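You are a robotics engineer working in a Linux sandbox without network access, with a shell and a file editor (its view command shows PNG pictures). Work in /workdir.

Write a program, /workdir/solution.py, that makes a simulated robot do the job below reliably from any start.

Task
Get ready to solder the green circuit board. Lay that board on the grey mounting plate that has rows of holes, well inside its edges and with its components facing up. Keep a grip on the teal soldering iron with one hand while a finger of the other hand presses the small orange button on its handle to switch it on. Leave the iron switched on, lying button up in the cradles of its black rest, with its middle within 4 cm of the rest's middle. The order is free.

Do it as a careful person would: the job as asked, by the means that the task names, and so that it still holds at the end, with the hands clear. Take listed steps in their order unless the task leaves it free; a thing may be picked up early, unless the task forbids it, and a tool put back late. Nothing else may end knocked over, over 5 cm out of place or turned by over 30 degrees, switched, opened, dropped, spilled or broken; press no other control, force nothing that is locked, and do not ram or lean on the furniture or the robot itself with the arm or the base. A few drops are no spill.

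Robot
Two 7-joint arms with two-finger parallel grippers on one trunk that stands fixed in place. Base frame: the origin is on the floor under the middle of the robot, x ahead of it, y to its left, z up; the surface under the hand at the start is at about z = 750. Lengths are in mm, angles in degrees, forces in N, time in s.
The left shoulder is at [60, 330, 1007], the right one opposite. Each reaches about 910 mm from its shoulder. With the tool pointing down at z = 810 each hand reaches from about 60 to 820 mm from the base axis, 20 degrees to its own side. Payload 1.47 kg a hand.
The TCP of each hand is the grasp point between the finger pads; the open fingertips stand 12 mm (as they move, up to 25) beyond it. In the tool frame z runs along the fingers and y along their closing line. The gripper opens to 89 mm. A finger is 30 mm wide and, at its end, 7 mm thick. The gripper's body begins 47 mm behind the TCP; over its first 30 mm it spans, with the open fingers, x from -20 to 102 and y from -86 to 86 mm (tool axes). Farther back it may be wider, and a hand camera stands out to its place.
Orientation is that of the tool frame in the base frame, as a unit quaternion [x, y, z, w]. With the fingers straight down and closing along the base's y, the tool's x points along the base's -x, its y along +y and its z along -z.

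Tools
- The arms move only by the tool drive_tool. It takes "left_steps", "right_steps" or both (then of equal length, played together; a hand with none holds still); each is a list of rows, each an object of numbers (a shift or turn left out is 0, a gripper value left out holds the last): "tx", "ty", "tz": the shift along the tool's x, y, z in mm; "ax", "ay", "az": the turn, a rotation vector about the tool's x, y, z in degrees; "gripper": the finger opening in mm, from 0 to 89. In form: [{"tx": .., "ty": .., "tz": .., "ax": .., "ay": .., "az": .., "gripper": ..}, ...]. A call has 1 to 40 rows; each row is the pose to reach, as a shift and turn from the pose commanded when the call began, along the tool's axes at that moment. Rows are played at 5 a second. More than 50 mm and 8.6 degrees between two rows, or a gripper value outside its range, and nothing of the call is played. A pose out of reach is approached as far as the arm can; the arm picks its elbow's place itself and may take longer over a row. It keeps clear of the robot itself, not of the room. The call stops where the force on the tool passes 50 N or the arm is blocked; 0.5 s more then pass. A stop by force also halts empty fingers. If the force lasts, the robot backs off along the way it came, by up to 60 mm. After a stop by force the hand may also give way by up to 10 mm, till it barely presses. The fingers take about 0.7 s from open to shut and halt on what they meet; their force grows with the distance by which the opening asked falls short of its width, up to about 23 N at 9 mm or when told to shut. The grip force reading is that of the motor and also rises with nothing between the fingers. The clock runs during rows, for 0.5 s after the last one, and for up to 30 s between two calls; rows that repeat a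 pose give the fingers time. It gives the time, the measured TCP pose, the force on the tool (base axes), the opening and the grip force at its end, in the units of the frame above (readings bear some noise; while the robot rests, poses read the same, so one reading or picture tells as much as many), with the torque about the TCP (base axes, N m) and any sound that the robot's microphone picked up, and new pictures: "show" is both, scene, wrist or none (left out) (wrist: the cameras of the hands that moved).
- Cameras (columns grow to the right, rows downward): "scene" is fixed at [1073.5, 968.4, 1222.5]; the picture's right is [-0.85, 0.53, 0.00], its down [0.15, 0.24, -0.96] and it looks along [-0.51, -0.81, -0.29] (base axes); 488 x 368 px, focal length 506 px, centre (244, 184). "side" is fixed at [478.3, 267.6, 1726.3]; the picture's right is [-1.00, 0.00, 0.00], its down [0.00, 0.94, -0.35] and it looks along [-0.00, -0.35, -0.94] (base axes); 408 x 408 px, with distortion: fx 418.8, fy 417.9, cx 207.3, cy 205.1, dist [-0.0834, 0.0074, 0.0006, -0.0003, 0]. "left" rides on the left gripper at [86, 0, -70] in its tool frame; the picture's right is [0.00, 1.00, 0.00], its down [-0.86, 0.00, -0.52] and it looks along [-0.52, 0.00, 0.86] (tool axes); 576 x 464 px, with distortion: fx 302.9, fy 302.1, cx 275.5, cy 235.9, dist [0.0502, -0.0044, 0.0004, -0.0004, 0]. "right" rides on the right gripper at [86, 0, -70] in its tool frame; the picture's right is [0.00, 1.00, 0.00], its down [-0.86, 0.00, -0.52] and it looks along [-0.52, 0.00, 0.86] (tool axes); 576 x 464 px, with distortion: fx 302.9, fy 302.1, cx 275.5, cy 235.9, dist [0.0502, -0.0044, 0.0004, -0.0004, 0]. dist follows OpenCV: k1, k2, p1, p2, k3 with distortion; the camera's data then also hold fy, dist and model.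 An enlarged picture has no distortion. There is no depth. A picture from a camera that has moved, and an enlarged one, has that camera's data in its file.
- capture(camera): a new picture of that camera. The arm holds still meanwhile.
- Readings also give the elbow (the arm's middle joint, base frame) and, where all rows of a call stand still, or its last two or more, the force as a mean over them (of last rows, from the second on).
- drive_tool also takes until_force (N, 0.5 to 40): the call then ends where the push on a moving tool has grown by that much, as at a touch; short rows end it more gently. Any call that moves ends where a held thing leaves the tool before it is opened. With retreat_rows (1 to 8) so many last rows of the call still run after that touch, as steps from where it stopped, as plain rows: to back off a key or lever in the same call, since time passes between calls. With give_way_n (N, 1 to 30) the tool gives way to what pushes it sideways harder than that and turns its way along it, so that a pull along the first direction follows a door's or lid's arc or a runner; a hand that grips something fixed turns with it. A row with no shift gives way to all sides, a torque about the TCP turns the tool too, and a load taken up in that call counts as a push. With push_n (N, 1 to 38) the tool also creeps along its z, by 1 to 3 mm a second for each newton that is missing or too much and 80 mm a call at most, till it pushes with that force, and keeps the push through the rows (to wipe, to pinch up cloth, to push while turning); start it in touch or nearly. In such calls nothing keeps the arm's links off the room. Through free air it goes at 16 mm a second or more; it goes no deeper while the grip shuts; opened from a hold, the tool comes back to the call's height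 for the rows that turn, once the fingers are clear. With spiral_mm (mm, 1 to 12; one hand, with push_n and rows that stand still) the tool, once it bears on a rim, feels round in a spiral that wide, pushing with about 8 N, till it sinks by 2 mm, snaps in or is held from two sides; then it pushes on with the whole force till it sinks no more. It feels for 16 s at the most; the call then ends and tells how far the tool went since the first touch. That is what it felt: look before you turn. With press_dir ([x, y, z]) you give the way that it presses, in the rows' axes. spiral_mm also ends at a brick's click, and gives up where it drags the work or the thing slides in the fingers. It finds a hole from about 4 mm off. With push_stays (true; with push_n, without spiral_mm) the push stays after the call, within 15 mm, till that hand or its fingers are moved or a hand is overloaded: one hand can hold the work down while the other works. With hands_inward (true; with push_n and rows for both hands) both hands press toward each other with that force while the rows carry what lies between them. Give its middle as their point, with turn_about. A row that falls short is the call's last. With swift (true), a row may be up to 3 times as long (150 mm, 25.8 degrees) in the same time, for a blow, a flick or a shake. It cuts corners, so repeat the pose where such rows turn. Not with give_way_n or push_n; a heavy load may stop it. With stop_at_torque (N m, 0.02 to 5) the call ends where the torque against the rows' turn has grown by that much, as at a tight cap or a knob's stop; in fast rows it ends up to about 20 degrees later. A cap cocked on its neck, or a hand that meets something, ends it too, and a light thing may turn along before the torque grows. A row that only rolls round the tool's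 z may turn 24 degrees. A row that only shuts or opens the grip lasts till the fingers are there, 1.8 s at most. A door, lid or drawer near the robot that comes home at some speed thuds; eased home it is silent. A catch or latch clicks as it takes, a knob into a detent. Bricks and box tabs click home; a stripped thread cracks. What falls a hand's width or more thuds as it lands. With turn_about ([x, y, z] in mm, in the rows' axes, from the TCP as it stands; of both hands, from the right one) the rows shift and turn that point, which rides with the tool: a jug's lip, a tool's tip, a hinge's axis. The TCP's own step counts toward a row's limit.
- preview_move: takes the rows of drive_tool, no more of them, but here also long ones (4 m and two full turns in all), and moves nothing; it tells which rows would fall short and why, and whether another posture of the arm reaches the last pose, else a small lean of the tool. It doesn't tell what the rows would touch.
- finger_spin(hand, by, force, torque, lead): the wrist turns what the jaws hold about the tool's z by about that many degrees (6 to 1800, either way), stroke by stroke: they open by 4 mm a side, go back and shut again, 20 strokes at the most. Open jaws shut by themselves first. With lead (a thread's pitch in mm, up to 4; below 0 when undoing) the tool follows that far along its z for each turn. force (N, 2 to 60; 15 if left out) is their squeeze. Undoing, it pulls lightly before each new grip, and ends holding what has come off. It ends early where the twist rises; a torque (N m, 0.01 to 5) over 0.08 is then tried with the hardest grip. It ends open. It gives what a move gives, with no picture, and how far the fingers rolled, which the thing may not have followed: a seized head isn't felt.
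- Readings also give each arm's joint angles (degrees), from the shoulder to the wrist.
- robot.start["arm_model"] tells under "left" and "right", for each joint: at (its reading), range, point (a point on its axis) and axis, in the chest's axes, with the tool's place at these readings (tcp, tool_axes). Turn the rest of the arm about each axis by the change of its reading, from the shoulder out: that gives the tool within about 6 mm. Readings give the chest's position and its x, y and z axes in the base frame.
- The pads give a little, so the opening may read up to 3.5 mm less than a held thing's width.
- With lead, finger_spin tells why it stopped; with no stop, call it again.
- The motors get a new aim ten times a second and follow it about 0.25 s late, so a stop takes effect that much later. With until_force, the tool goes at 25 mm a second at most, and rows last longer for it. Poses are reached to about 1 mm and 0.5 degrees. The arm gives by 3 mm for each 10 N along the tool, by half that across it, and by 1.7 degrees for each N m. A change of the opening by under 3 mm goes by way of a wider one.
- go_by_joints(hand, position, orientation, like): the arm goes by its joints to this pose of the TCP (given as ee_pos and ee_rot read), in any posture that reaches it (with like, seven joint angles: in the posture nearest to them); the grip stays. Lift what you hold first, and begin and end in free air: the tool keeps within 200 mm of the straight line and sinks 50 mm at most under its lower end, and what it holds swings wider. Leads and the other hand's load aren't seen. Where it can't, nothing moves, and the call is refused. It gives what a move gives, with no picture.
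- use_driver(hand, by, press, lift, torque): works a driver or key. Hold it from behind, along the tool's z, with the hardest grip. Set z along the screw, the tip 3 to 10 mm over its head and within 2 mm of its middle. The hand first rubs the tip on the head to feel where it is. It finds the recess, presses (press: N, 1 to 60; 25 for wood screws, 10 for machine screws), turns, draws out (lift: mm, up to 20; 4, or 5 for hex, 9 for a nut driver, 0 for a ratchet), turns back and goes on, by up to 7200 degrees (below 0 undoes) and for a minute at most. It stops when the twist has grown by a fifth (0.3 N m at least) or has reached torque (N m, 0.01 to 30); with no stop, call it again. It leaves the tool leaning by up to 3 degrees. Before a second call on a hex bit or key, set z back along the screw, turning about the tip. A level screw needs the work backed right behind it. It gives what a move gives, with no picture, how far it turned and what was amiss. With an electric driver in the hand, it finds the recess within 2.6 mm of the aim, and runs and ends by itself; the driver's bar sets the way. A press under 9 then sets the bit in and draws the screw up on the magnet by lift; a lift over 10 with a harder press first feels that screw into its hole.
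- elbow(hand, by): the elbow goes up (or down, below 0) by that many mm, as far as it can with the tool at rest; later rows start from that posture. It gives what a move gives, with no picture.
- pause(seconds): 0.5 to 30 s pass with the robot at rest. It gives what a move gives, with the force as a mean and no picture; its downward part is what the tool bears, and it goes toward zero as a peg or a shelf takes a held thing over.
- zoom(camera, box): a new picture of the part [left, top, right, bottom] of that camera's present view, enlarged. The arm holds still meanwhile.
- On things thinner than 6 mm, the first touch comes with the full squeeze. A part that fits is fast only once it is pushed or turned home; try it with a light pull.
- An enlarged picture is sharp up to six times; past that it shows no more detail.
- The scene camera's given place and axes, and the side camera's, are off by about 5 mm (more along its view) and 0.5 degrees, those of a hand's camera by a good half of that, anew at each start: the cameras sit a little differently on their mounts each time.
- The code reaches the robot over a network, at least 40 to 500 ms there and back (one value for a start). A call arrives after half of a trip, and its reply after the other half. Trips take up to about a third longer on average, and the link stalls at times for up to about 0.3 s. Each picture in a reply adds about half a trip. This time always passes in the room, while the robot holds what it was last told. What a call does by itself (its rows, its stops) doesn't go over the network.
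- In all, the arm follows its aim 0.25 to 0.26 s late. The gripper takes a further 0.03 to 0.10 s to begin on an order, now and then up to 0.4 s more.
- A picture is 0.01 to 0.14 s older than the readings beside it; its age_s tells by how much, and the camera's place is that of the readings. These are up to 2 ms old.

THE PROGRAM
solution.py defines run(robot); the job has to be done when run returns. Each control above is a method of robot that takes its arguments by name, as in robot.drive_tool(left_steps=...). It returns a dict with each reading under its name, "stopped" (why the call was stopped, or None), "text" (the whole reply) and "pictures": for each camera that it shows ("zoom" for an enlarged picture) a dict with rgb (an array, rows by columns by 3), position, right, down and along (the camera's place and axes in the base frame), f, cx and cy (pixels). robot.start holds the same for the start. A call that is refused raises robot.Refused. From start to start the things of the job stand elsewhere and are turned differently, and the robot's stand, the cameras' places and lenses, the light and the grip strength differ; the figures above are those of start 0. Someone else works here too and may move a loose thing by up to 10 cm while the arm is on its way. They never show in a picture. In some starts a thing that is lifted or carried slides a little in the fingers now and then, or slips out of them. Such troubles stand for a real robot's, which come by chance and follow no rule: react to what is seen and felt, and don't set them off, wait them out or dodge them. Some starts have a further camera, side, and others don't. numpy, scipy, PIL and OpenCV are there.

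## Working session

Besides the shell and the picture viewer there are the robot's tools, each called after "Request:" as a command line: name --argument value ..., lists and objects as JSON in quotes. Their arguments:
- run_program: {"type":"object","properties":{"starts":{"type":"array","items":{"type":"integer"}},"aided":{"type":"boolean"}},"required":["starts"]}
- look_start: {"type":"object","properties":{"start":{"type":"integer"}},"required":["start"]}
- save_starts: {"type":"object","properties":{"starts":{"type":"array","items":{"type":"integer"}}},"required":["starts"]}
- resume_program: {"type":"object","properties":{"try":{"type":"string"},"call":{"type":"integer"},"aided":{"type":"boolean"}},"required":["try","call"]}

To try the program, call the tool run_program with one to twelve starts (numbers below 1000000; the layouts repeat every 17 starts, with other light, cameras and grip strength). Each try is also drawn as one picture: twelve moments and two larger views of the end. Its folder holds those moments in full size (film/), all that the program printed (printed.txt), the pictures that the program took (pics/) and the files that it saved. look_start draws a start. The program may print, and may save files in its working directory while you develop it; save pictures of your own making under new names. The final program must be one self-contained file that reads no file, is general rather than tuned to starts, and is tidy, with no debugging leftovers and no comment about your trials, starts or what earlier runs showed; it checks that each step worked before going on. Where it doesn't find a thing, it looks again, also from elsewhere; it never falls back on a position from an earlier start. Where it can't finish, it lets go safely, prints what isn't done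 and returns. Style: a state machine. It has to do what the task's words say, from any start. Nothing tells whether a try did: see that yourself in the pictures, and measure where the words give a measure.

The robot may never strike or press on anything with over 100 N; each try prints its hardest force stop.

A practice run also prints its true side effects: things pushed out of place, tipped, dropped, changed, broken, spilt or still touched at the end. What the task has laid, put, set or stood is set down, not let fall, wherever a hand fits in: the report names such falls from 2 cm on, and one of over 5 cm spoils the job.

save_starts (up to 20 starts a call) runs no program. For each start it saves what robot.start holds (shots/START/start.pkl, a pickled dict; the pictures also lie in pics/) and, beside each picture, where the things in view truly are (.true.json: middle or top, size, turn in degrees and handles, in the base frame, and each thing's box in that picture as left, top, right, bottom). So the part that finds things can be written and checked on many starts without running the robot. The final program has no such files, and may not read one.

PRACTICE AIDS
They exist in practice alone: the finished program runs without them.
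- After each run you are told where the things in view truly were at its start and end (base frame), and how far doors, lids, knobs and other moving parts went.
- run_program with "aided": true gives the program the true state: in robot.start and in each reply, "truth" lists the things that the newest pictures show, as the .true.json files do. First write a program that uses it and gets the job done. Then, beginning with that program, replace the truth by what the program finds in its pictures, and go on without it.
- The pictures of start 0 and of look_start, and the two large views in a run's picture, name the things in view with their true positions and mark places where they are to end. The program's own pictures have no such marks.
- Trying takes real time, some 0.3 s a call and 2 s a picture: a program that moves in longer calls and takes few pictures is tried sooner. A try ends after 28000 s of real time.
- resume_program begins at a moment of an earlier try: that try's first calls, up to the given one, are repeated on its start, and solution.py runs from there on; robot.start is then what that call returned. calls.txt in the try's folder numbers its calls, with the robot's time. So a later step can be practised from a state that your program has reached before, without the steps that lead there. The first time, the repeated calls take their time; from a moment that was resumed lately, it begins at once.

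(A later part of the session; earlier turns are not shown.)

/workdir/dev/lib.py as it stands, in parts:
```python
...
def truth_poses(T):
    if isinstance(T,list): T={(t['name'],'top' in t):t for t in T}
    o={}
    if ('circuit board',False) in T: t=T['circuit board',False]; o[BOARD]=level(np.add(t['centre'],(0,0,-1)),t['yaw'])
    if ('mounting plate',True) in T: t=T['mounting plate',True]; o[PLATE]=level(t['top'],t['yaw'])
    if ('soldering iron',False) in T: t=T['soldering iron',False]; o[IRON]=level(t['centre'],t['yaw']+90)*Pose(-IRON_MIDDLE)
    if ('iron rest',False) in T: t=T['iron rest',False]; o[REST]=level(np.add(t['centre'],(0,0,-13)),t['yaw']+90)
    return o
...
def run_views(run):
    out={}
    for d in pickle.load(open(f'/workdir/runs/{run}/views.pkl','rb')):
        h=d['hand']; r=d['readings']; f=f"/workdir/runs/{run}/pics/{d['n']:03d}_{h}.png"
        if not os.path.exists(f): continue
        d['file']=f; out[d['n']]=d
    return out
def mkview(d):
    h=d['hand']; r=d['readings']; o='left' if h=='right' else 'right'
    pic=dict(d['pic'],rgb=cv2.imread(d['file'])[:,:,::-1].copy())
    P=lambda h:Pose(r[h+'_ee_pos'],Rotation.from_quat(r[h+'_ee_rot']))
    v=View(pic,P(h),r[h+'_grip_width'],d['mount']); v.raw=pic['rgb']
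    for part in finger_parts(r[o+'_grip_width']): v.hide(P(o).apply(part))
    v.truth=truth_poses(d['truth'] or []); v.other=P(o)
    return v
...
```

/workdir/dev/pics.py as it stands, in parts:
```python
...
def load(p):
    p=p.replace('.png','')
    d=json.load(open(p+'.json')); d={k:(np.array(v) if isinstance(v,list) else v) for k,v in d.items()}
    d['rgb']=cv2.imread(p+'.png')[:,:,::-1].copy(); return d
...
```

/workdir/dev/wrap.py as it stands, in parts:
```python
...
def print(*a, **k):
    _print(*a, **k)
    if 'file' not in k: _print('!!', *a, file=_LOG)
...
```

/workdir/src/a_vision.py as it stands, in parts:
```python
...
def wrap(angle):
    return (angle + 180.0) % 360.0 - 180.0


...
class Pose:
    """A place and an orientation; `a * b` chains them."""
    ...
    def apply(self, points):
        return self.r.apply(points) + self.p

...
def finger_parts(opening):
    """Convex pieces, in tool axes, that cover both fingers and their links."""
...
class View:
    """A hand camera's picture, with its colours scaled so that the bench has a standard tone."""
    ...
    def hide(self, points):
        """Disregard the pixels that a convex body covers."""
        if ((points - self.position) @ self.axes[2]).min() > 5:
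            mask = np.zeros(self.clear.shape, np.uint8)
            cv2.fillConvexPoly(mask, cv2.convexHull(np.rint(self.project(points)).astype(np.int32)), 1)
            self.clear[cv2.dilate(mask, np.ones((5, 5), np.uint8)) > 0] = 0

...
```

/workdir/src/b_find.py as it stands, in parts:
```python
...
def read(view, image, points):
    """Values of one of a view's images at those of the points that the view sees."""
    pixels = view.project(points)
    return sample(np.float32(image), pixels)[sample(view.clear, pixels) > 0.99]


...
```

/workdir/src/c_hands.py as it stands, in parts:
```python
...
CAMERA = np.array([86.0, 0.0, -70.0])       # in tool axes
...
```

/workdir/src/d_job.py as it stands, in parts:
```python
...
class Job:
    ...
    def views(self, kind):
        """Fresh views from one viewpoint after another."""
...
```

```bash
cd /workdir && cat src/d_job.py
```

```text
# ---------------------------------------------------------------------------- the job

CARRY = 41.0            # a carried thing's height above the bench: just over the rest's posts
ATTEMPTS = 8            # grasps allowed for each thing
SEARCH_POINTS = [(480, 150), (480, -130), (480, 420), (480, -380), (680, 100), (640, -180), (650, 400)]

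# The iron is gripped ahead of its lamps with the wrist leaning to the tip, which leaves the button free.
IRON_GRIP_X = 21.5
IRON_LEAN = -10.0
PRESS_ROLL = -48.0
PRESS_EDGE = np.array([0.0, -6.0, 24.0])    # the lowest edge of the rolled, shut fingers (tool axes)


class State(Enum):
    SURVEY = auto()
    PICK_BOARD = auto()
    LAY_BOARD = auto()
    CHECK_BOARD = auto()
    PICK_IRON = auto()
    SHIFT_IRON = auto()
    SWITCH_ON = auto()
    LAY_IRON = auto()
    CHECK_IRON = auto()
    RECOVER = auto()
    FINISH = auto()


def board_grip(lean, flipped):
    """The tool's pose in the board's axes: across its width, with the fingertips just off the ground."""
    rotation = hanging(180 * flipped, lean)
    contact = np.array([-lean / 4, 0, fingertip(BOARD.width)])
    height = 1.5 - BOARD.height + (15 + contact[0]) * np.sin(np.radians(lean))
    return Pose(height * UP - rotation.apply(contact), rotation)


def iron_grip(lean, flipped):
    """The tool's pose in the iron's axes: across the handle, with the fingertips just off the ground."""
    rotation = hanging(180 * flipped, lean)
    height = 1.5 - IRON.height + 15 * np.sin(np.radians(abs(lean)))
    return Pose((IRON_GRIP_X, 0, height) - rotation.apply(fingertip(IRON.width) * UP), rotation)


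class Job:
    def __init__(self, robot):
        self.link = Link(robot)
        self.left, self.right = Hand(self.link, "left"), Hand(self.link, "right")
        self.places = {}            # where each thing was last seen or left
        self.attempts = Counter()
        self.to_do = [BOARD, IRON]
        self.undone = {BOARD: "the circuit board doesn't lie on the mounting plate",
                       IRON: "the soldering iron doesn't lie switched on in its rest"}
        self.pressed = False

    def run(self):
        state = State.SURVEY
        while state is not None:
            try:
                state = getattr(self, state.name.lower())()
            except Trouble as trouble:
                print(f"{state.name}: {trouble}")
                state = State.RECOVER

    def other(self, hand):
        return self.right if hand is self.left else self.left

    # ---- knowing where things are

    def look(self, hand):
        view = hand.look()
        other = self.other(hand)
        for part in finger_parts(other.opening):
            view.hide(other.pose.apply(part))
        return view

    def support(self, kind, point):
        """The height of what a thing at this point lies on."""
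        if kind is IRON and REST in self.places:
            x, y, _ = self.places[REST].inverse().apply(point)
            if abs(x - np.mean(CRADLES_X)) < 45 and abs(y) < 12:
                return self.places[REST].p[2] + CRADLE_FLOOR
        if kind is not PLATE and PLATE in self.places:
            x, y, _ = self.places[PLATE].inverse().apply(point)
            if abs(x) < PLATE.length / 2 and abs(y) < PLATE.width / 2:
                return self.places[PLATE].p[2]
        return BENCH_Z

    def guesses(self, view, kind):
        """Poses at which a thing may lie: its last place, then wherever its colour shows."""
        if kind in self.places:
            last = self.places[kind]
            yield level((*last.p[:2], self.support(kind, last.p) + kind.height), last.yaw)
        supports = {BENCH_Z} | {round(self.support(kind, pose.p - 12 * pose.axis(0))) for pose in self.places.values()}
        for support in sorted(supports):
            for pose in rough_places(view, kind, support):
                if abs(self.support(kind, pose.p) - support) < 3:
                    yield pose

    def spot(self, view, kind):
        """Find a thing in a view and note its place; tells whether it was found."""
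        for guess in self.guesses(view, kind):
            fit = fit_outline([view], kind, guess, FLAT)
            if fit.match < 0.85 and kind in (BOARD, IRON):
                tilted = fit_outline([view], kind, fit.pose, LOOSE)
                fit = tilted if tilted.match > max(0.85, fit.match + 0.15) else fit
            pose = identify(view, kind, fit.pose) if fit.good else None
            if pose is not None:
                if kind in (BOARD, PLATE) and abs(wrap(pose.yaw - self.places.get(kind, pose).yaw)) > 90:
                    pose = pose * HALF_TURN
                self.places[kind] = pose
                return True
        return False

    def viewpoints(self, kind):
        """Hands and poses from which to look for a thing: around its last place, then all over the bench."""
        hands = [hand for hand in (self.left, self.right) if hand.load is None]
        wanted = []
        if kind in self.places:
            close = 320 if kind is PLATE else 200
            wanted += [(self.places[kind].p, close + extra, swing) for extra, swing in ((0, 0), (80, 50), (80, -50))]
        wanted += [(np.array([x, y, BENCH_Z]), 320, swing) for swing in (0, 60) for x, y in SEARCH_POINTS]
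        for point, distance, swing in wanted:
            hand = min(hands, key=lambda h: np.linalg.norm(point - h.shoulder))
            yield hand, hand.viewpoint(point, distance, swing)

    def views(self, kind):
        """Fresh views from one viewpoint after another."""
        for hand, pose in self.viewpoints(kind):
            if self.other(hand).load is None:
                self.other(hand).park()
            hand.rise()
            if hand.can_reach(pose):
                hand.move(pose, OPEN)
                yield self.look(hand)

    def locate(self, kind):
        """Go and look for a thing; gives the view that shows it."""
        for view in self.views(kind):
            if self.spot(view, kind):
                return view
        raise Trouble(f"the {kind.name} isn't to be seen")

    def free_spot(self):
        """A point of bare bench in front of the plate that both hands reach."""
        plate = self.places[PLATE]
        x = plate.apply(PLATE.corners)[:, 0].min() - 160
        others = np.vstack([self.places[kind].apply(kind.corners) for kind in (REST, BOARD) if kind in self.places])
        spots = [np.array([x, y, BENCH_Z]) for y in (-70, -30, 10, 50, 90, 130, -130, -190)]
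        return max(spots, key=lambda spot: min(np.linalg.norm(others - spot, axis=1).min(), 125))

    # ---- handling

    def count_attempt(self, kind):
        self.attempts[kind] += 1
        if self.attempts[kind] > ATTEMPTS:
            raise Trouble(f"too many attempts with the {kind.name}")

    def choose_grip(self, kind, options):
        """The first pair of a hand and a grip with which the thing can be reached, or None."""
        for hand, grip in options:
            tool = self.places[kind] * grip
            if abs(hand.winding(tool)) < 158 and hand.stretch(tool) < 700:
                self.other(hand).park()
                hand.rise()
                if hand.can_reach(tool.shifted(75 * UP), tool):
                    return hand, grip
        return None

    def pick(self, hand, kind, grip):
        """Come down on a thing, watching that it stays where it is, then grip and lift it."""
        for height, opening in ((75, OPEN), (28, kind.width + 22)):
            expected = self.places[kind]
            hand.move((expected * grip).shifted(height * UP), opening)
            if not self.spot(self.look(hand), kind):
                raise Trouble(f"the {kind.name} isn't under the hand")
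            if not near(expected, self.places[kind], 8 if height < 50 else 25, 10):
                raise Trouble(f"the {kind.name} isn't where it was")
        goal = self.places[kind] * grip
        if hand.feel(goal, 3, 3) and hand.pose.p[2] > goal.p[2] + 2:
            raise Trouble(f"the fingers met something above the {kind.name}")
        hand.grip(kind, self.places[kind])
        lift = max(BENCH_Z + CARRY + kind.height - self.places[kind].p[2], 15)
        hand.move(hand.aim.shifted(lift * UP))

    def carry(self, hand, pose):
        """Bring the held thing over the pose that it is to have."""
        above = Pose((*pose.p[:2], BENCH_Z + CARRY + hand.load.height), pose.r)
        kind = hand.load
        try:
            hand.move(above * hand.load_pose.inverse())
        finally:
            self.places[kind] = hand.pose * hand.load_pose

    def lower(self, hand, pose):
        """Lower the held thing until it rests; tells how far above the given pose it stopped."""
        goal = pose * hand.load_pose.inverse()
        touched = hand.feel(goal.shifted(-5 * UP), 2, 1.2)
        return hand.pose.p[2] - goal.p[2] if touched else -np.inf

    def let_go(self, hand):
        self.places[hand.load] = hand.pose * hand.load_pose
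        hand.release()
        hand.rise()

    def set_aside(self, hand):
        """Lay the held thing on bare bench, the iron with its tip to where the right hand can take it."""
        kind, spot = hand.load, self.free_spot()
        poses = [level(spot + kind.height * UP, yaw) for yaw in (-90, 90, 0)]
        pose = min(poses, key=lambda p: max(abs(hand.winding(p * hand.load_pose.inverse())), 110))
        self.carry(hand, pose)
        self.lower(hand, pose)
        self.let_go(hand)

    def watch_iron(self, *views):
        """Measure how the iron sits in the right hand; gives that hand's view."""
        hand = self.right
        own = self.look(hand)
        fit = fit_outline([own, *views], IRON, hand.pose * hand.load_pose, IN_HAND)
        hand.load_pose = hand.pose.inverse() * fit.pose
        return own

    # ---- the states

    def survey(self):
        for hand in (self.left, self.right):
            view = hand.view(self.link.readings["pictures"][hand.name])
            for kind in (PLATE, REST, BOARD, IRON):
                if kind not in self.places:
                    self.spot(view, kind)
        for kind in (PLATE, BOARD):
            if kind not in self.places:
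                self.locate(kind)
        return State.PICK_BOARD

    def pick_board(self):
        self.count_attempt(BOARD)
        board = self.places[BOARD]
        options = []
        for hand in sorted((self.left, self.right), key=lambda h: np.linalg.norm(board.p + self.places[PLATE].p - 2 * h.shoulder)):
            distance = np.linalg.norm((self.places[PLATE].p - hand.shoulder)[:2])
            lean = np.degrees(np.arcsin(np.clip((distance - 680) / -WRIST[2], 0, 0.5)))
            grips = [board_grip(lean, flipped) for flipped in (False, True)]
            options += [(hand, grip) for grip in sorted(grips, key=lambda g: abs(hand.winding(board * g)))]
        choice = self.choose_grip(BOARD, options)
        if choice is None:
            raise Trouble("the circuit board is out of reach")
        self.pick(choice[0], BOARD, choice[1])
        return State.LAY_BOARD

    def lay_board(self):
        hand = self.left if self.left.load else self.right
        plate = self.places[PLATE]
        yaw = bearing(plate.p - hand.shoulder) + (0 if hand.load_pose.axis(0)[0] > 0 else 180)
        pose = level(plate.p + BOARD.height * UP, yaw)
        self.carry(hand, pose)
        if not -4 < self.lower(hand, pose) < 15:
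            raise Trouble("the circuit board didn't meet the plate at the plate's height")
        self.let_go(hand)
        return State.CHECK_BOARD

    def check_board(self):
        view = self.locate(PLATE)
        if not self.spot(view, BOARD):
            self.locate(BOARD)
        corners = (self.places[PLATE].inverse() * self.places[BOARD]).apply(BOARD.corners)
        margin = ((PLATE.length / 2, PLATE.width / 2) - np.abs(corners[:, :2])).min()
        if margin < 30 or np.abs(corners[:, 2] - BOARD.height).max() > 6:
            return State.PICK_BOARD
        del self.undone[BOARD]
        self.to_do.remove(BOARD)
        return self.next_task()

    def next_task(self):
        if not self.to_do:
            return State.FINISH
        if self.to_do[0] is BOARD:
            return State.CHECK_BOARD
        return State.CHECK_IRON if self.attempts[IRON] or IRON not in self.places or REST not in self.places else State.PICK_IRON

    def pick_iron(self):
        self.count_attempt(IRON)
        choice = self.choose_grip(IRON, [(self.right, iron_grip(IRON_LEAN, False))])
        if choice is None:
            return State.SHIFT_IRON
        self.pick(self.right, IRON, choice[1])
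        return State.SWITCH_ON

    def shift_iron(self):
        iron = self.places[IRON]
        options = [(hand, iron_grip(0, flipped)) for hand in (self.left, self.right) for flipped in (False, True)]
        options.sort(key=lambda o: o[0].stretch(iron * o[1]) + abs(o[0].winding(iron * o[1])))
        choice = self.choose_grip(IRON, options)
        if choice is None:
            raise Trouble("the soldering iron is out of reach")
        self.pick(choice[0], IRON, choice[1])
        self.set_aside(choice[0])
        return State.PICK_IRON

    def switch_on(self):
        holder, presser = self.right, self.left
        own = self.watch_iron()
        if self.pressed and lamp_state(own, holder.pose * holder.load_pose):
            return State.LAY_IRON
        self.carry(holder, level(self.free_spot(), -90))
        self.watch_iron()

        def over_button(height, back=0.0):
            iron = holder.pose * holder.load_pose
            rotation = hanging(iron.yaw + 90, 0, PRESS_ROLL)
            return Pose(iron.apply(BUTTON) + height * UP - back * heading(iron.yaw) - rotation.apply(PRESS_EDGE), rotation)

        presser.move(over_button(50, 70), 0)
        for force in (3, 3, 4.5, 4.5, 6):
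            presser.move(over_button(16, 22))
            side = self.look(presser)
            own = self.watch_iron(side)
            iron = holder.pose * holder.load_pose
            if self.pressed and (lamp_state(own, iron) or lamp_state(side, iron)):
                presser.move(over_button(60, 100))
                presser.park()
                return State.LAY_IRON
            presser.move(over_button(6))
            presser.feel(over_button(-7), force, 0.6)
            presser.move(over_button(7, 2))
            self.pressed = True
        raise Trouble("the soldering iron's lamp stays dark")

    def seat(self, offset=0.0):
        """The held iron's pose in the cradles, with the fingers between the two."""
        rest = self.places[REST]
        x = np.mean(CRADLES_X) + 7 - IRON_GRIP_X
        return rest * Pose((x, offset, CRADLE_FLOOR + IRON.height))

    def lay_iron(self):
        hand = self.right
        for offset in (0, 0, 1.5, -1.5, 3, -3):
            for _ in range(4):
                pose = self.seat(offset)
                self.carry(hand, pose)
                view = self.watch_iron()
                iron = hand.pose * hand.load_pose
                view.hide(iron.apply(IRON.corners))
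                view.hide(iron.apply(SHAFT))
                fit = fit_outline([view], REST, self.places[REST], FLAT)
                if fit.good:
                    self.places[REST] = fit.pose
                else:
                    self.carry(hand, level(self.free_spot() - (0, 60, 0), -45))
                    self.locate(REST)
                    self.left.park()
                    continue
                pose = self.seat(offset)
                if np.linalg.norm((iron.p - pose.p)[:2]) < 3 and gap(iron, pose)[1] < 2:
                    break
            hand.move(pose.shifted(18 * UP) * hand.load_pose.inverse())
            if -5 < self.lower(hand, pose) < 5:
                self.let_go(hand)
                return State.CHECK_IRON
            hand.move(hand.aim.shifted((pose.p[2] + 21 - (hand.pose * hand.load_pose).p[2]) * UP))
        raise Trouble("the soldering iron doesn't go down into the cradles")

    def check_iron(self):
        view = self.locate(IRON)
        iron = self.places[IRON]
        lit = lamp_state(view, iron)
        view.hide(iron.apply(IRON.corners))
        view.hide(iron.apply(SHAFT))
        fit = fit_outline([view], REST, self.places[REST], FLAT) if REST in self.places else None
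        if fit and fit.good:
            self.places[REST] = fit.pose
        else:
            self.locate(REST)
        seated = self.places[REST].inverse() * iron
        if not (lit and self.pressed and near(seated, Pose((np.mean(CRADLES_X) - 14, 0, CRADLE_FLOOR + IRON.height)), 12, 8)):
            return State.PICK_IRON
        del self.undone[IRON]
        self.to_do.remove(IRON)
        return self.next_task()

    def recover(self):
        self.attempts["recover"] += 1
        if self.attempts["recover"] > 12:
            self.to_do.clear()
            return None
        if self.right.load and not near(self.left.pose, self.right.pose, 0, 0) and np.linalg.norm(self.left.pose.p - self.right.pose.p) < 150:
            self.left.move(self.left.aim.shifted(40 * UP - 70 * self.left.aim.axis(2)))
            self.left.park()
        for hand in (self.left, self.right):
            if hand.load:
                self.set_aside(hand)
            else:
                if hand.aim.p[2] < 800 and hand.opening < 70:
                    hand.release()
                hand.rise()
        if self.to_do and self.attempts[self.to_do[0]] > ATTEMPTS:
            self.to_do.pop(0)
        return self.next_task()

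    def finish(self):
        for hand in (self.left, self.right):
            hand.park()
        for what in self.undone.values():
            print("Not done:", what)
        return None


def run(robot):
    Job(robot).run()
```

```bash
cd /workdir && cat dev/lib.py dev/wrap.py dev/build.py dev/lg.sh dev/t7.py; ls dev runs
```

```text
import glob,json,pickle,time,sys,os
_src=''.join(open(f).read() for f in sorted(glob.glob('/workdir/src/*.py')))
exec(compile(_src,'sol','exec'))
np.set_printoptions(suppress=True,linewidth=200)
def start_truth(s):
    T={}
    for f in glob.glob(f'/workdir/shots/{s}/pics/*.true.json'):
        for t in json.load(open(f))['things']: T[(t['name'],'top' in t)]=t
    return truth_poses(T)
def truth_poses(T):
    if isinstance(T,list): T={(t['name'],'top' in t):t for t in T}
    o={}
    if ('circuit board',False) in T: t=T['circuit board',False]; o[BOARD]=level(np.add(t['centre'],(0,0,-1)),t['yaw'])
    if ('mounting plate',True) in T: t=T['mounting plate',True]; o[PLATE]=level(t['top'],t['yaw'])
    if ('soldering iron',False) in T: t=T['soldering iron',False]; o[IRON]=level(t['centre'],t['yaw']+90)*Pose(-IRON_MIDDLE)
    if ('iron rest',False) in T: t=T['iron rest',False]; o[REST]=level(np.add(t['centre'],(0,0,-13)),t['yaw']+90)
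    return o
def start_view(s,h,cal=True):
    d=pickle.load(open(f'/workdir/shots/{s}/start.pkl','rb'))
    a=(d['pictures'][h],Pose(d[h+'_ee_pos'],Rotation.from_quat(d[h+'_ee_rot'])),d[h+'_grip_width'])
    v=View(*a,np.zeros(3))
    if cal: v=View(*a,measure_mount(v)[0])
    v.raw=d['pictures'][h]['rgb']
    return v
def draw(im,v,kind,pose,col=(255,0,255),k=1):
    for p in outline(v,kind,pose)[1]: cv2.circle(im,tuple(np.rint((p+.5)*k-.5).astype(int)),0 if k==1 else 1,col,-1)
def run_views(run):
    out={}
    for d in pickle.load(open(f'/workdir/runs/{run}/views.pkl','rb')):
        h=d['hand']; r=d['readings']; f=f"/workdir/runs/{run}/pics/{d['n']:03d}_{h}.png"
        if not os.path.exists(f): continue
        d['file']=f; out[d['n']]=d
    return out
def mkview(d):
    h=d['hand']; r=d['readings']; o='left' if h=='right' else 'right'
    pic=dict(d['pic'],rgb=cv2.imread(d['file'])[:,:,::-1].copy())
    P=lambda h:Pose(r[h+'_ee_pos'],Rotation.from_quat(r[h+'_ee_rot']))
    v=View(pic,P(h),r[h+'_grip_width'],d['mount']); v.raw=pic['rgb']
    for part in finger_parts(r[o+'_grip_width']): v.hide(P(o).apply(part))
    v.truth=truth_poses(d['truth'] or []); v.other=P(o)
    return v
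def crop(v,P,w,h,k,marks=(),outl=()):
    im=v.raw.copy(); e=(v.clear>0).astype(np.uint8); im=cv2.resize(im,None,fx=k,fy=k,interpolation=cv2.INTER_CUBIC)
    cs,_=cv2.findContours(cv2.resize(e,None,fx=k,fy=k,interpolation=cv2.INTER_NEAREST),cv2.RETR_LIST,cv2.CHAIN_APPROX_NONE); cv2.drawContours(im,cs,-1,(255,0,0),1)
    for kind,pose in outl: draw(im,v,kind,pose,k=k)
    for p in marks: cv2.circle(im,tuple(np.rint((v.project(p)+.5)*k).astype(int)),2,(0,255,0),-1)
    c=(v.project(P)*k).astype(int)+1000; im=cv2.copyMakeBorder(im,1000,1000,1000,1000,0)
    return im[c[1]-h//2:c[1]+h//2,c[0]-w//2:c[0]+w//2]
def sheet(ims,cols,f='dev/v.png'):
    ims=list(ims)
    while len(ims)%cols: ims.append(ims[0]*0)
    cv2.imwrite(f,np.vstack([np.hstack(ims[i:i+cols]) for i in range(0,len(ims),cols)])[:,:,::-1])


# ============ development wrapper
import pickle as _pk, json as _js
np.set_printoptions(suppress=True, precision=1, linewidth=200)
_N = [0]; _TR = {}; _SAVE = []; _LOG = open('log.txt', 'w'); _LINK = [None]
def _log(*a):
    print(*a, file=_LOG); _LOG.flush()
_print = print
def print(*a, **k):
    _print(*a, **k)
    if 'file' not in k: _print('!!', *a, file=_LOG)
def _truth(T):
    T = {(t['name'], 'top' in t): t for t in T}; o = {}
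    if ('circuit board', False) in T: t = T['circuit board', False]; o[BOARD] = (level(np.add(t['centre'], (0, 0, -1)), t['yaw']), t.get('tilt'))
    if ('mounting plate', True) in T: t = T['mounting plate', True]; o[PLATE] = (level(t['top'], t['yaw']), 0)
    if ('soldering iron', False) in T: t = T['soldering iron', False]; o[IRON] = (level(t['centre'], t['yaw'] + 90) * Pose(-IRON_MIDDLE), t.get('tilt'))
    if ('iron rest', False) in T: t = T['iron rest', False]; o[REST] = (level(np.add(t['centre'], (0, 0, -13)), t['yaw'] + 90), t.get('tilt'))
    return o
_call = Link.call
def _c(self, control, **a):
    _LINK[0] = self
    r = _call(self, control, **a); _N[0] += 1
    if control == 'drive_tool':
        h = 'left' if 'left_steps' in a else 'right'
        heard = [l for l in r['text'].split('\n') if 'heard' in l]
        _log(f"  #{_N[0]} t={r['time']:.0f} {h} n={len(a[h+'_steps'])} {r[h+'_ee_pos']} j7={r[h+'_joint angles'][6]} w={r[h+'_grip_width']} F={r[h+'_wrist_force']}", a.get('until_force', ''), (r['stopped'] or '')[:90], *heard)
    elif control == 'preview_move':
        if 'every row is in reach' not in r['text']: _log(f'  #{_N[0]} preview', r['text'][:300].replace('\n', ' | '))
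    elif control == 'capture':
        _TR.clear(); _TR.update(_truth(r.get('truth', [])))
        h = a['camera']; p = dict(r['pictures'][h]); p.pop('rgb')
        _SAVE.append(dict(n=_N[0], hand=h, pic=p, truth=r.get('truth'), readings={k: v for k, v in r.items() if k not in ('pictures', 'truth', 'text')}))
        _log(f'  #{_N[0]} capture {h}')
    return r
Link.call = _c
_hv = Hand.view
def _v(self, picture):
    v = _hv(self, picture)
    e = self.pose.r.inv().apply(v.position - picture['position'])
    if self.opening > 87: _log('     mount', self.mount_errors[-1][0], round(self.mount_errors[-1][1], 2), '->', e)
    if _SAVE: _SAVE[-1]['mount'] = e; _SAVE[-1]['load_pose'] = None if self.load is None else (self.load.name, self.load_pose.p, self.load_pose.r.as_quat())
    return v
Hand.view = _v
_fo = fit_outline
def fit_outline(views, kind, start, freedom, *a, **k):
    f = _fo(views, kind, start, freedom, *a, **k)
    e = ''
    if kind in _TR:
        t = _TR[kind][0]; e = f'err {t.r.inv().apply(f.pose.p - t.p)} {wrap(2 * (f.pose.yaw - t.yaw)) / 2:.1f} truetilt {_TR[kind][1]}'
    _log(f"     fit {kind.name.split()[-1]} {len(views)}v {'flat' if freedom is FLAT else 'loose' if freedom is LOOSE else 'hand'} m={f.match:.2f} s={f.seen:.2f} sp={f.spread:.1f} {f.pose.p} {f.pose.r.as_euler('ZYX', degrees=True)}", e)
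    return f
fit_outline_ = fit_outline
def _wrapf(name):
    f = globals()[name]
    def g(*a, **k):
        r = f(*a, **k); _log('     ', name, r if not isinstance(r, float) and not isinstance(r, np.floating) else round(float(r), 2)); return r
    globals()[name] = g
for _n in ('lamp_state', 'button_contrast', 'cradle_contrast'): _wrapf(_n)
for _s in State:
    def _mk(name, f):
        def g(self):
            _log('==', name); return f(self)
        return g
    setattr(Job, _s.name.lower(), _mk(_s.name, getattr(Job, _s.name.lower())))
_run = run
def run(robot):
    _TR.update(_truth(robot.start.get('truth', [])))
    try: _run(robot)
    finally: _pk.dump(_SAVE, open('views.pkl', 'wb')); _LOG.flush()
import glob,sys
s=''.join(open(f).read() for f in sorted(glob.glob('/workdir/src/*.py')))
if len(sys.argv)>1:
    s+=open('/workdir/dev/wrap.py').read()
    for f in sys.argv[2:]: s+=open(f).read()
open('/workdir/solution.py','w').write(s)
compile(s,'s','exec')
#!/bin/bash
# compact log
grep -v -E "contrast|mount |capture" runs/$1/log.txt | sed -E 's/stopped in row ([0-9]+) \([a-z]+ hand\): the force on the tool changed.{0,40}/TOUCH@\1/; s/ F=\[[^]]*\]//; s/ +/ /g' | cut -c1-${2:-170}
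exec(open('dev/lib.py').read())
D=run_views('011_start5'); ims=[]
P=Pose([463.7,50.2,793.3],turn('ZYX',[-90.3,-3.1,-0.2]))
for n in (73,74):
    v=mkview(D[n]); ims.append(crop(v,P.apply([10,0,0]),700,700,4,[P.apply(LAMP),P.apply(BUTTON)],[(IRON,P)]))
    print([t for t in D[n]['truth'] if 'solder' in t['name']])
for n in (36,39):
    v=mkview(D[n]); T=v.truth[BOARD]; ims.append(crop(v,T.p,700,700,4,[],[(BOARD,T)]))
sheet(ims,2)
dev:
base.py
build.py
cat.py
f1.py
f2.py
f3.py
f4.py
lg.sh
lib.py
list.py
m1.py
pics.py
s0.png
s1.png
s2.png
s3.png
s4.png
s5.png
sheet.py
sheet2.py
t1.py
t2.py
t3.py
t4.py
t5.py
t6.py
t7.py
v.png
v2.png
wrap.py

runs:
002_start0
003_start0
004_start0
005_start0
006_start0
007_start0
008_start0
009_start0
010_start0
011_start1
011_start2
011_start3
011_start4
011_start5
011_start6
011_start7
011_start8
```

```bash
cd /workdir && ls runs/011_start5 runs/011_start5/pics | head -80; head -30 runs/011_start5/calls.txt
```

```text
runs/011_start5:
calls.txt
film
film.png
log.txt
pics
printed.txt
solution.py
views.pkl

runs/011_start5/pics:
000_left.json
000_left.png
000_right.json
000_right.png
000_scene.json
000_scene.png
000_side.json
000_side.png
009_left.json
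009_left.png
014_left.json
014_left.png
016_left.json
016_left.png
026_left.json
026_left.png
030_left.json
030_left.png
032_left.json
032_left.png
045_left.json
045_left.png
049_left.json
049_left.png
053_left.json
053_left.png
057_left.json
057_left.png
060_left.json
060_left.png
066_right.json
066_right.png
070_right.json
070_right.png
072_right.json
072_right.png
077_right.json
077_right.png
081_right.json
081_right.png
085_left.json
085_left.png
086_right.json
086_right.png
092_left.json
092_left.png
093_right.json
093_right.png
099_left.json
099_left.png
100_right.json
100_right.png
106_left.json
106_left.png
107_right.json
107_right.png
113_left.json
113_left.png
114_right.json
114_right.png
127_left.json
127_left.png
132_right.json
132_right.png
136_right.json
136_right.png
138_right.json
138_right.png
142_right.json
1 8.8 s drive_tool
2 10.2 s drive_tool
3 10.4 s preview_move
4 10.8 s preview_move
5 18.3 s drive_tool
6 20.1 s drive_tool
7 20.4 s capture
8 21.1 s preview_move
9 24.1 s drive_tool
10 25.5 s drive_tool
11 25.8 s capture
12 27.4 s drive_tool
13 27.7 s capture
14 30.9 s drive_tool
15 32.7 s drive_tool
16 34.3 s drive_tool
17 36.9 s drive_tool
18 38.3 s drive_tool
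19 38.6 s preview_move
20 41.0 s drive_tool
21 41.2 s capture
22 42.1 s preview_move
23 44.9 s drive_tool
24 45.1 s capture
25 46.8 s drive_tool
26 47.1 s capture
27 50.4 s drive_tool
28 52.1 s drive_tool
29 53.7 s drive_tool
30 57.9 s drive_tool
```

```bash
cd /workdir && python3 - <<'E'
s=open('dev/lib.py').read()
old=s[s.index('def run_views'):s.index('def mkview')]
new='''def run_views(run):
    out={}
    files=[f for f in sorted(glob.glob(f'/workdir/runs/{run}/pics/*.png')) if not os.path.basename(f).startswith('000')]
    L=pickle.load(open(f'/workdir/runs/{run}/views.pkl','rb'))
    assert len(files)>=len(L),(len(files),len(L))
    for d,f in zip(L,files[-len(L):]):
        assert d['hand'] in f or 'zoom' in f
        d['file']=f; out[d['n']]=d
    return out
'''
open('dev/lib.py','w').write(s.replace(old,new))
E
python3 dev/t7.py
```

```text
Traceback (most recent call last):
  File "/workdir/dev/t7.py", line 5, in <module>
    v=mkview(D[n]); ims.append(crop(v,P.apply([10,0,0]),700,700,4,[P.apply(LAMP),P.apply(BUTTON)],[(IRON,P)]))
  File "<string>", line 40, in mkview
  File "<string>", line 39, in <lambda>
KeyError: 'left_ee_pos'
```

View /workdir/dev/v.png

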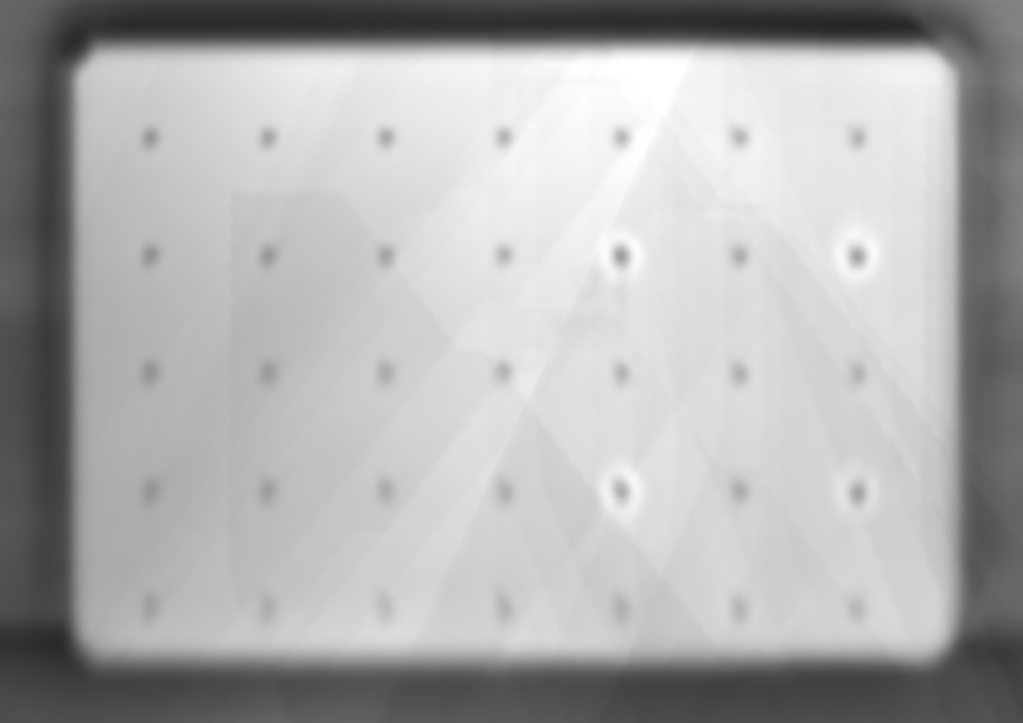

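```bash
cd /workdir && python3 - <<'E'
import pickle
L=pickle.load(open('runs/011_start5/views.pkl','rb'))
print(L[0]['readings'].keys(), L[0]['pic'].keys()); print(L[0]['pic'])
E
cat runs/011_start5/pics/085_left.json; echo; grep -n -E "#(6[0-9]|7[0-9]) " runs/011_start5/log.txt | cut -c1-200
```

```text
dict_keys(['stopped', 'taken']) dict_keys(['position', 'right', 'down', 'along', 'f', 'cx', 'cy', 'fy', 'dist', 'model', 'age_s'])
{'position': array([ 692.5,  159. , 1085.1]), 'right': array([-0.2635, -0.9646, -0.0022]), 'down': array([-0.9517,  0.2596,  0.1639]), 'along': array([-0.1575,  0.0453, -0.9865]), 'f': 302.9, 'cx': 275.5, 'cy': 235.9, 'fy': 302.1, 'dist': array([ 0.0502, -0.0044,  0.0004, -0.0004,  0.    ]), 'model': 'radial', 'age_s': 0.046}
{"position": [548.6, 164.6, 887.8], "right": [-0.0023, -0.669, 0.7432], "down": [-0.857, 0.3844, 0.3433], "along": [-0.5153, -0.6362, -0.5743], "f": 302.9, "cx": 275.5, "cy": 235.9, "fy": 302.1, "dist": [0.0502, -0.0044, 0.0004, -0.0004, 0], "model": "radial", "age_s": 0.037}
140:  #60 t=110 right n=4 [518.5, 81.4, 819.2] j7=-40.4 w=18.1 F=[-0.5, 0.2, -0.9]  
142:  #61 capture right
144:  #62 t=119 right n=39 [470.4, 28.6, 820.3] j7=98.8 w=18.1 F=[0.9, 0.3, -1.0]  
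145:  #63 t=121 right n=6 [464.6, 22.5, 820.6] j7=118.1 w=18.1 F=[-0.3, 0.4, -0.8]  
146:  #64 capture right
148:  #65 t=124 left n=11 [462.9, 160.6, 876.5] j7=6.4 w=0.1 F=[-0.9, 0.3, 0.4]  
149:  #66 t=126 left n=4 [462.9, 112.7, 841.8] j7=6.7 w=0.1 F=[0.0, -0.2, 0.6]  
150:  #67 capture left
151:  #68 capture right
153:  #69 t=128 left n=3 [464.6, 89.7, 829.3] j7=7.4 w=0.1 F=[0.0, -0.1, 0.1]  
154:  #70 t=132 left n=23 [465.2, 89.0, 823.8] j7=7.0 w=0.1 F=[0.6, -0.4, 1.3] 3 stopped in row 15 (left hand): the force on the tool changed by as much as was asked; the  heard: click
155:  #71 t=133 left n=3 [462.9, 91.8, 828.5] j7=7.1 w=0.1 F=[0.0, -0.3, 0.8]  
156:  #72 t=135 left n=3 [462.7, 111.6, 838.7] j7=6.3 w=0.1 F=[-0.8, 0.5, -0.3]  
157:  #73 capture left
158:  #74 capture right
162:  #75 t=137 left n=3 [463.8, 89.8, 829.1] j7=7.2 w=0.1 F=[0.6, -0.5, 0.0]  
163:  #76 t=141 left n=23 [464.1, 89.3, 822.5] j7=6.7 w=0.1 F=[0.6, -1.3, 2.0] 3 stopped in row 15 (left hand): the force on the tool changed by as much as was asked; the  heard: click
164:  #77 t=142 left n=3 [463.2, 90.6, 827.9] j7=7.0 w=0.1 F=[0.1, -0.4, 0.4]  
165:  #78 t=144 left n=3 [462.9, 112.5, 838.7] j7=6.1 w=0.1 F=[-0.4, 0.4, -0.1]  
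166:  #79 capture left
```

```bash
cd /workdir && python3 - <<'E'
s=open('dev/wrap.py').read()
s=s.replace("readings={k: v for k, v in r.items() if k not in ('pictures', 'truth', 'text')}","readings={k: v for k, v in self.readings.items() if k not in ('pictures', 'truth', 'text', 'arm_model')}")
open('dev/wrap.py','w').write(s)
s=open('dev/lib.py').read()
old=s[s.index('def mkview'):s.index('def crop')]
new='''def mkview(d,w=None):
    h=d['hand']; r=d['readings']; o='left' if h=='right' else 'right'
    pic=dict(d['pic'],rgb=cv2.imread(d['file'])[:,:,::-1].copy())
    if h+'_ee_pos' not in r:
        Rc=np.array([pic['right'],pic['down'],pic['along']]).T; Rt=np.array([[0,1,0],[-0.857,0,-0.515],[-0.515,0,0.857]]).T
        R=Rotation.from_matrix(Rc@Rt.T); tool=Pose(pic['position']-R.apply(CAMERA),R)
        v=View(pic,tool,w if w is not None else (18 if d.get('load_pose') else 89),d['mount']); v.raw=pic['rgb']
    else:
        P=lambda h:Pose(r[h+'_ee_pos'],Rotation.from_quat(r[h+'_ee_rot']))
        v=View(pic,P(h),r[h+'_grip_width'],d['mount']); v.raw=pic['rgb']
        for part in finger_parts(r[o+'_grip_width']): v.hide(P(o).apply(part))
        v.other=P(o)
    v.truth=truth_poses(d['truth'] or [])
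    lp=d.get('load_pose'); v.load=None if not lp else v.tool*Pose(lp[1],Rotation.from_quat(lp[2]))
    return v
'''
open('dev/lib.py','w').write(s.replace(old,new))
E
sed -i 's/v=mkview(D\[n\]); ims.append(crop(v,P.apply/v=mkview(D[n],0 if n==73 else 18); ims.append(crop(v,P.apply/' dev/t7.py; python3 dev/t7.py
```

```text
[{'name': 'soldering iron', 'centre': [465.0, 16.0, 799.0], 'size': [18.0, 184.0, 18.0], 'yaw': 180.0, 'tilt': 4, 'foot_top_z': [784.0, 814.0]}, {'name': 'soldering iron button', 'centre': [465.0, 76.0, 805.0], 'handles': [[465.0, 76.0, 806.0]], 'moves': 'slides', 'axis': [0.0, -0.07, -1.0], 'now': -0.0, 'shut_open': [0.0, 2.0]}]
[{'name': 'soldering iron', 'centre': [465.0, 16.0, 799.0], 'size': [18.0, 184.0, 18.0], 'yaw': 180.0, 'tilt': 4, 'foot_top_z': [784.0, 814.0]}, {'name': 'soldering iron button', 'centre': [465.0, 76.0, 805.0], 'handles': [[465.0, 76.0, 806.0]], 'moves': 'slides', 'axis': [0.0, -0.07, -1.0], 'now': -0.0, 'shut_open': [0.0, 2.0]}]
```

View /workdir/dev/v.png

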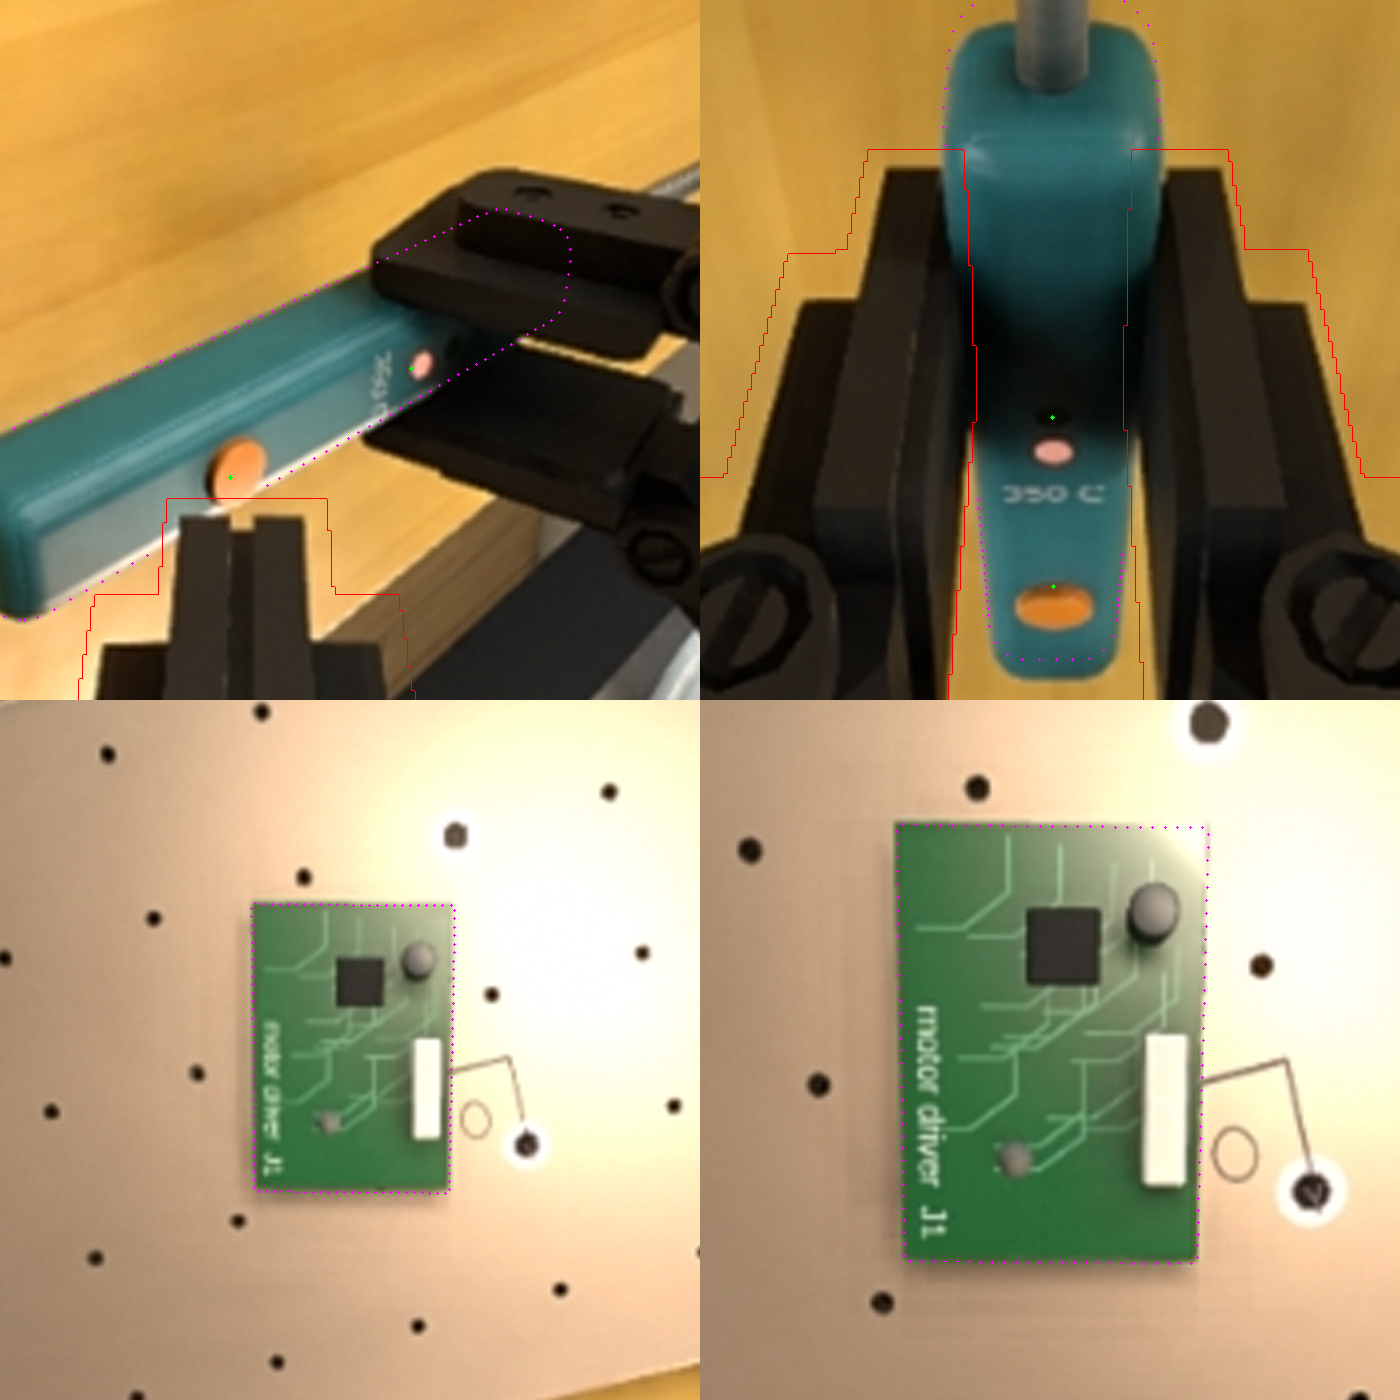

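```bash
cd /workdir && python3 - <<'E'
import glob,json,collections
import numpy as np
C=collections.defaultdict(list)
for s in range(17):
    T={}
    for f in glob.glob(f'shots/{s}/pics/*.true.json'):
        for t in json.load(open(f))['things']: T[(t['name'],'top' in t)]=t
    p=T['mounting plate',True]['top']
    for k,t in T.items():
        c=t.get('centre',t.get('top'))
        C[k].append((s,c[0]-p[0],c[1]-p[1],c[2],t.get('size'),t.get('foot_top_z')))
for k,v in C.items():
    a=np.array([x[1:4] for x in v]); print(k,len(v),'dx',a[:,0].min(),a[:,0].max(),'dy',a[:,1].min(),a[:,1].max(),'z',a[:,2].max(),v[0][4],v[0][5])
E
grep -h -i -E "left the tool|!!" runs/011_*/log.txt | cut -c1-260
```

```text
('circuit board', False) 17 dx -353.0 -167.0 dy -121.0 303.0 z 760.0 [70.0, 50.0, 20.0] [750.0, 770.0]
('mounting plate', True) 17 dx 0.0 0.0 dy 0.0 0.0 z 766.0 [264.0, 175.0] None
('soldering iron', False) 17 dx -330.0 -192.0 dy -320.0 60.0 z 759.0 [18.0, 184.0, 18.0] [750.0, 768.0]
('soldering iron button', False) 16 dx -377.0 -172.0 dy -265.0 7.0 z 769.0 None None
('iron rest', True) 17 dx -118.0 -118.0 dy -263.0 -263.0 z 770.0 [24.0, 120.0] None
('iron rest', False) 17 dx -106.0 -106.0 dy -263.0 -263.0 z 767.0 [60.0, 150.0, 34.0] [750.0, 784.0]
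('nut', False) 17 dx -251.0 -241.0 dy -548.0 -518.0 z 754.0 [19.0, 16.0, 8.0] [750.0, 758.0]
('washer', False) 16 dx -206.0 -186.0 dy -553.0 -523.0 z 751.0 [24.0, 24.0, 3.0] [750.0, 753.0]
('bolt', False) 17 dx -336.0 -326.0 dy -558.0 -523.0 z 759.0 [58.0, 20.0, 17.0] [750.0, 767.0]
('upper door latch', False) 8 dx 103.0 103.0 dy -368.0 -368.0 z 934.0 None None
('mounting plate', False) 7 dx 0.0 0.0 dy 0.0 0.0 z 758.0 [303.0, 207.0, 16.0] [750.0, 766.0]
('supply lead', False) 7 dx -56.0 -15.0 dy -534.0 -520.0 z 753.0 None None
('barrel plug', False) 5 dx 67.0 67.0 dy -206.0 -206.0 z 755.0 [10.0, 10.0, 40.0] [750.0, 760.0]
('tissue', False) 5 dx 13.0 13.0 dy 367.0 367.0 z 750.0 None None
('phone', False) 4 dx 33.0 33.0 dy 356.0 356.0 z 754.0 [75.0, 152.0, 8.0] [750.0, 758.0]
('run switch', False) 3 dx -259.0 -259.0 dy -614.0 -614.0 z 794.0 None None
('motor test jig', False) 3 dx -241.0 -241.0 dy -663.0 -663.0 z 780.0 [170.0, 100.0, 60.0] [750.0, 810.0]
('test disc', False) 2 dx -241.0 -241.0 dy -703.0 -703.0 z 822.0 None None
('crumpled tissue', False) 2 dx 2.0 2.0 dy 444.0 444.0 z 764.0 None None
('computer power button', False) 1 dx 80.0 80.0 dy -404.0 -404.0 z 772.0 None None
('ctrl key', False) 1 dx 145.0 145.0 dy 167.0 167.0 z 780.0 None None
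('function key', False) 1 dx 145.0 145.0 dy 144.0 144.0 z 780.0 None None
!! PICK_BOARD: the circuit board is no longer in the left hand
  #12 t=22 left n=3 [507.8, 345.9, 824.3] j7=-141.0 w=0.0 F=[-0.2, 1.2, -0.4]  stopped in row 2 (left hand): the held thing left the tool; the commanded pose is now the 
!! RECOVER: the left hand was stopped: stopped in row 2 (left hand): the held thing left the tool; the commanded pose is now the measured one
  #44 t=76 left n=8 [412.3, 28.3, 816.3] j7=-69.1 w=0.2 F=[-0.1, -0.7, -0.7]  stopped in row 8 (left hand): the held thing left the tool; the commanded pose is now the 
!! SHIFT_IRON: the soldering iron is no longer in the left hand
!! PICK_BOARD: the circuit board isn't where it was
!! PICK_BOARD: the circuit board is out of reach
  #17 t=37 left n=18 [597.8, 265.5, 816.5] j7=-22.0 w=0.0 F=[-0.6, -1.2, -0.5]  stopped in row 9 (left hand): the held thing left the tool; the commanded pose is now the 
!! LAY_BOARD: the circuit board is no longer in the left hand
!! SHIFT_IRON: the soldering iron isn't under the hand
!! SWITCH_ON: the soldering iron's lamp stays dark
  #98 t=182 right n=39 [463.3, 61.1, 814.1] j7=9.6 w=0.0 F=[0.0, 0.0, -0.1]  stopped in row 28 (right hand): the held thing left the tool; the commanded pose is now th
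!! RECOVER: the soldering iron is no longer in the right hand
```

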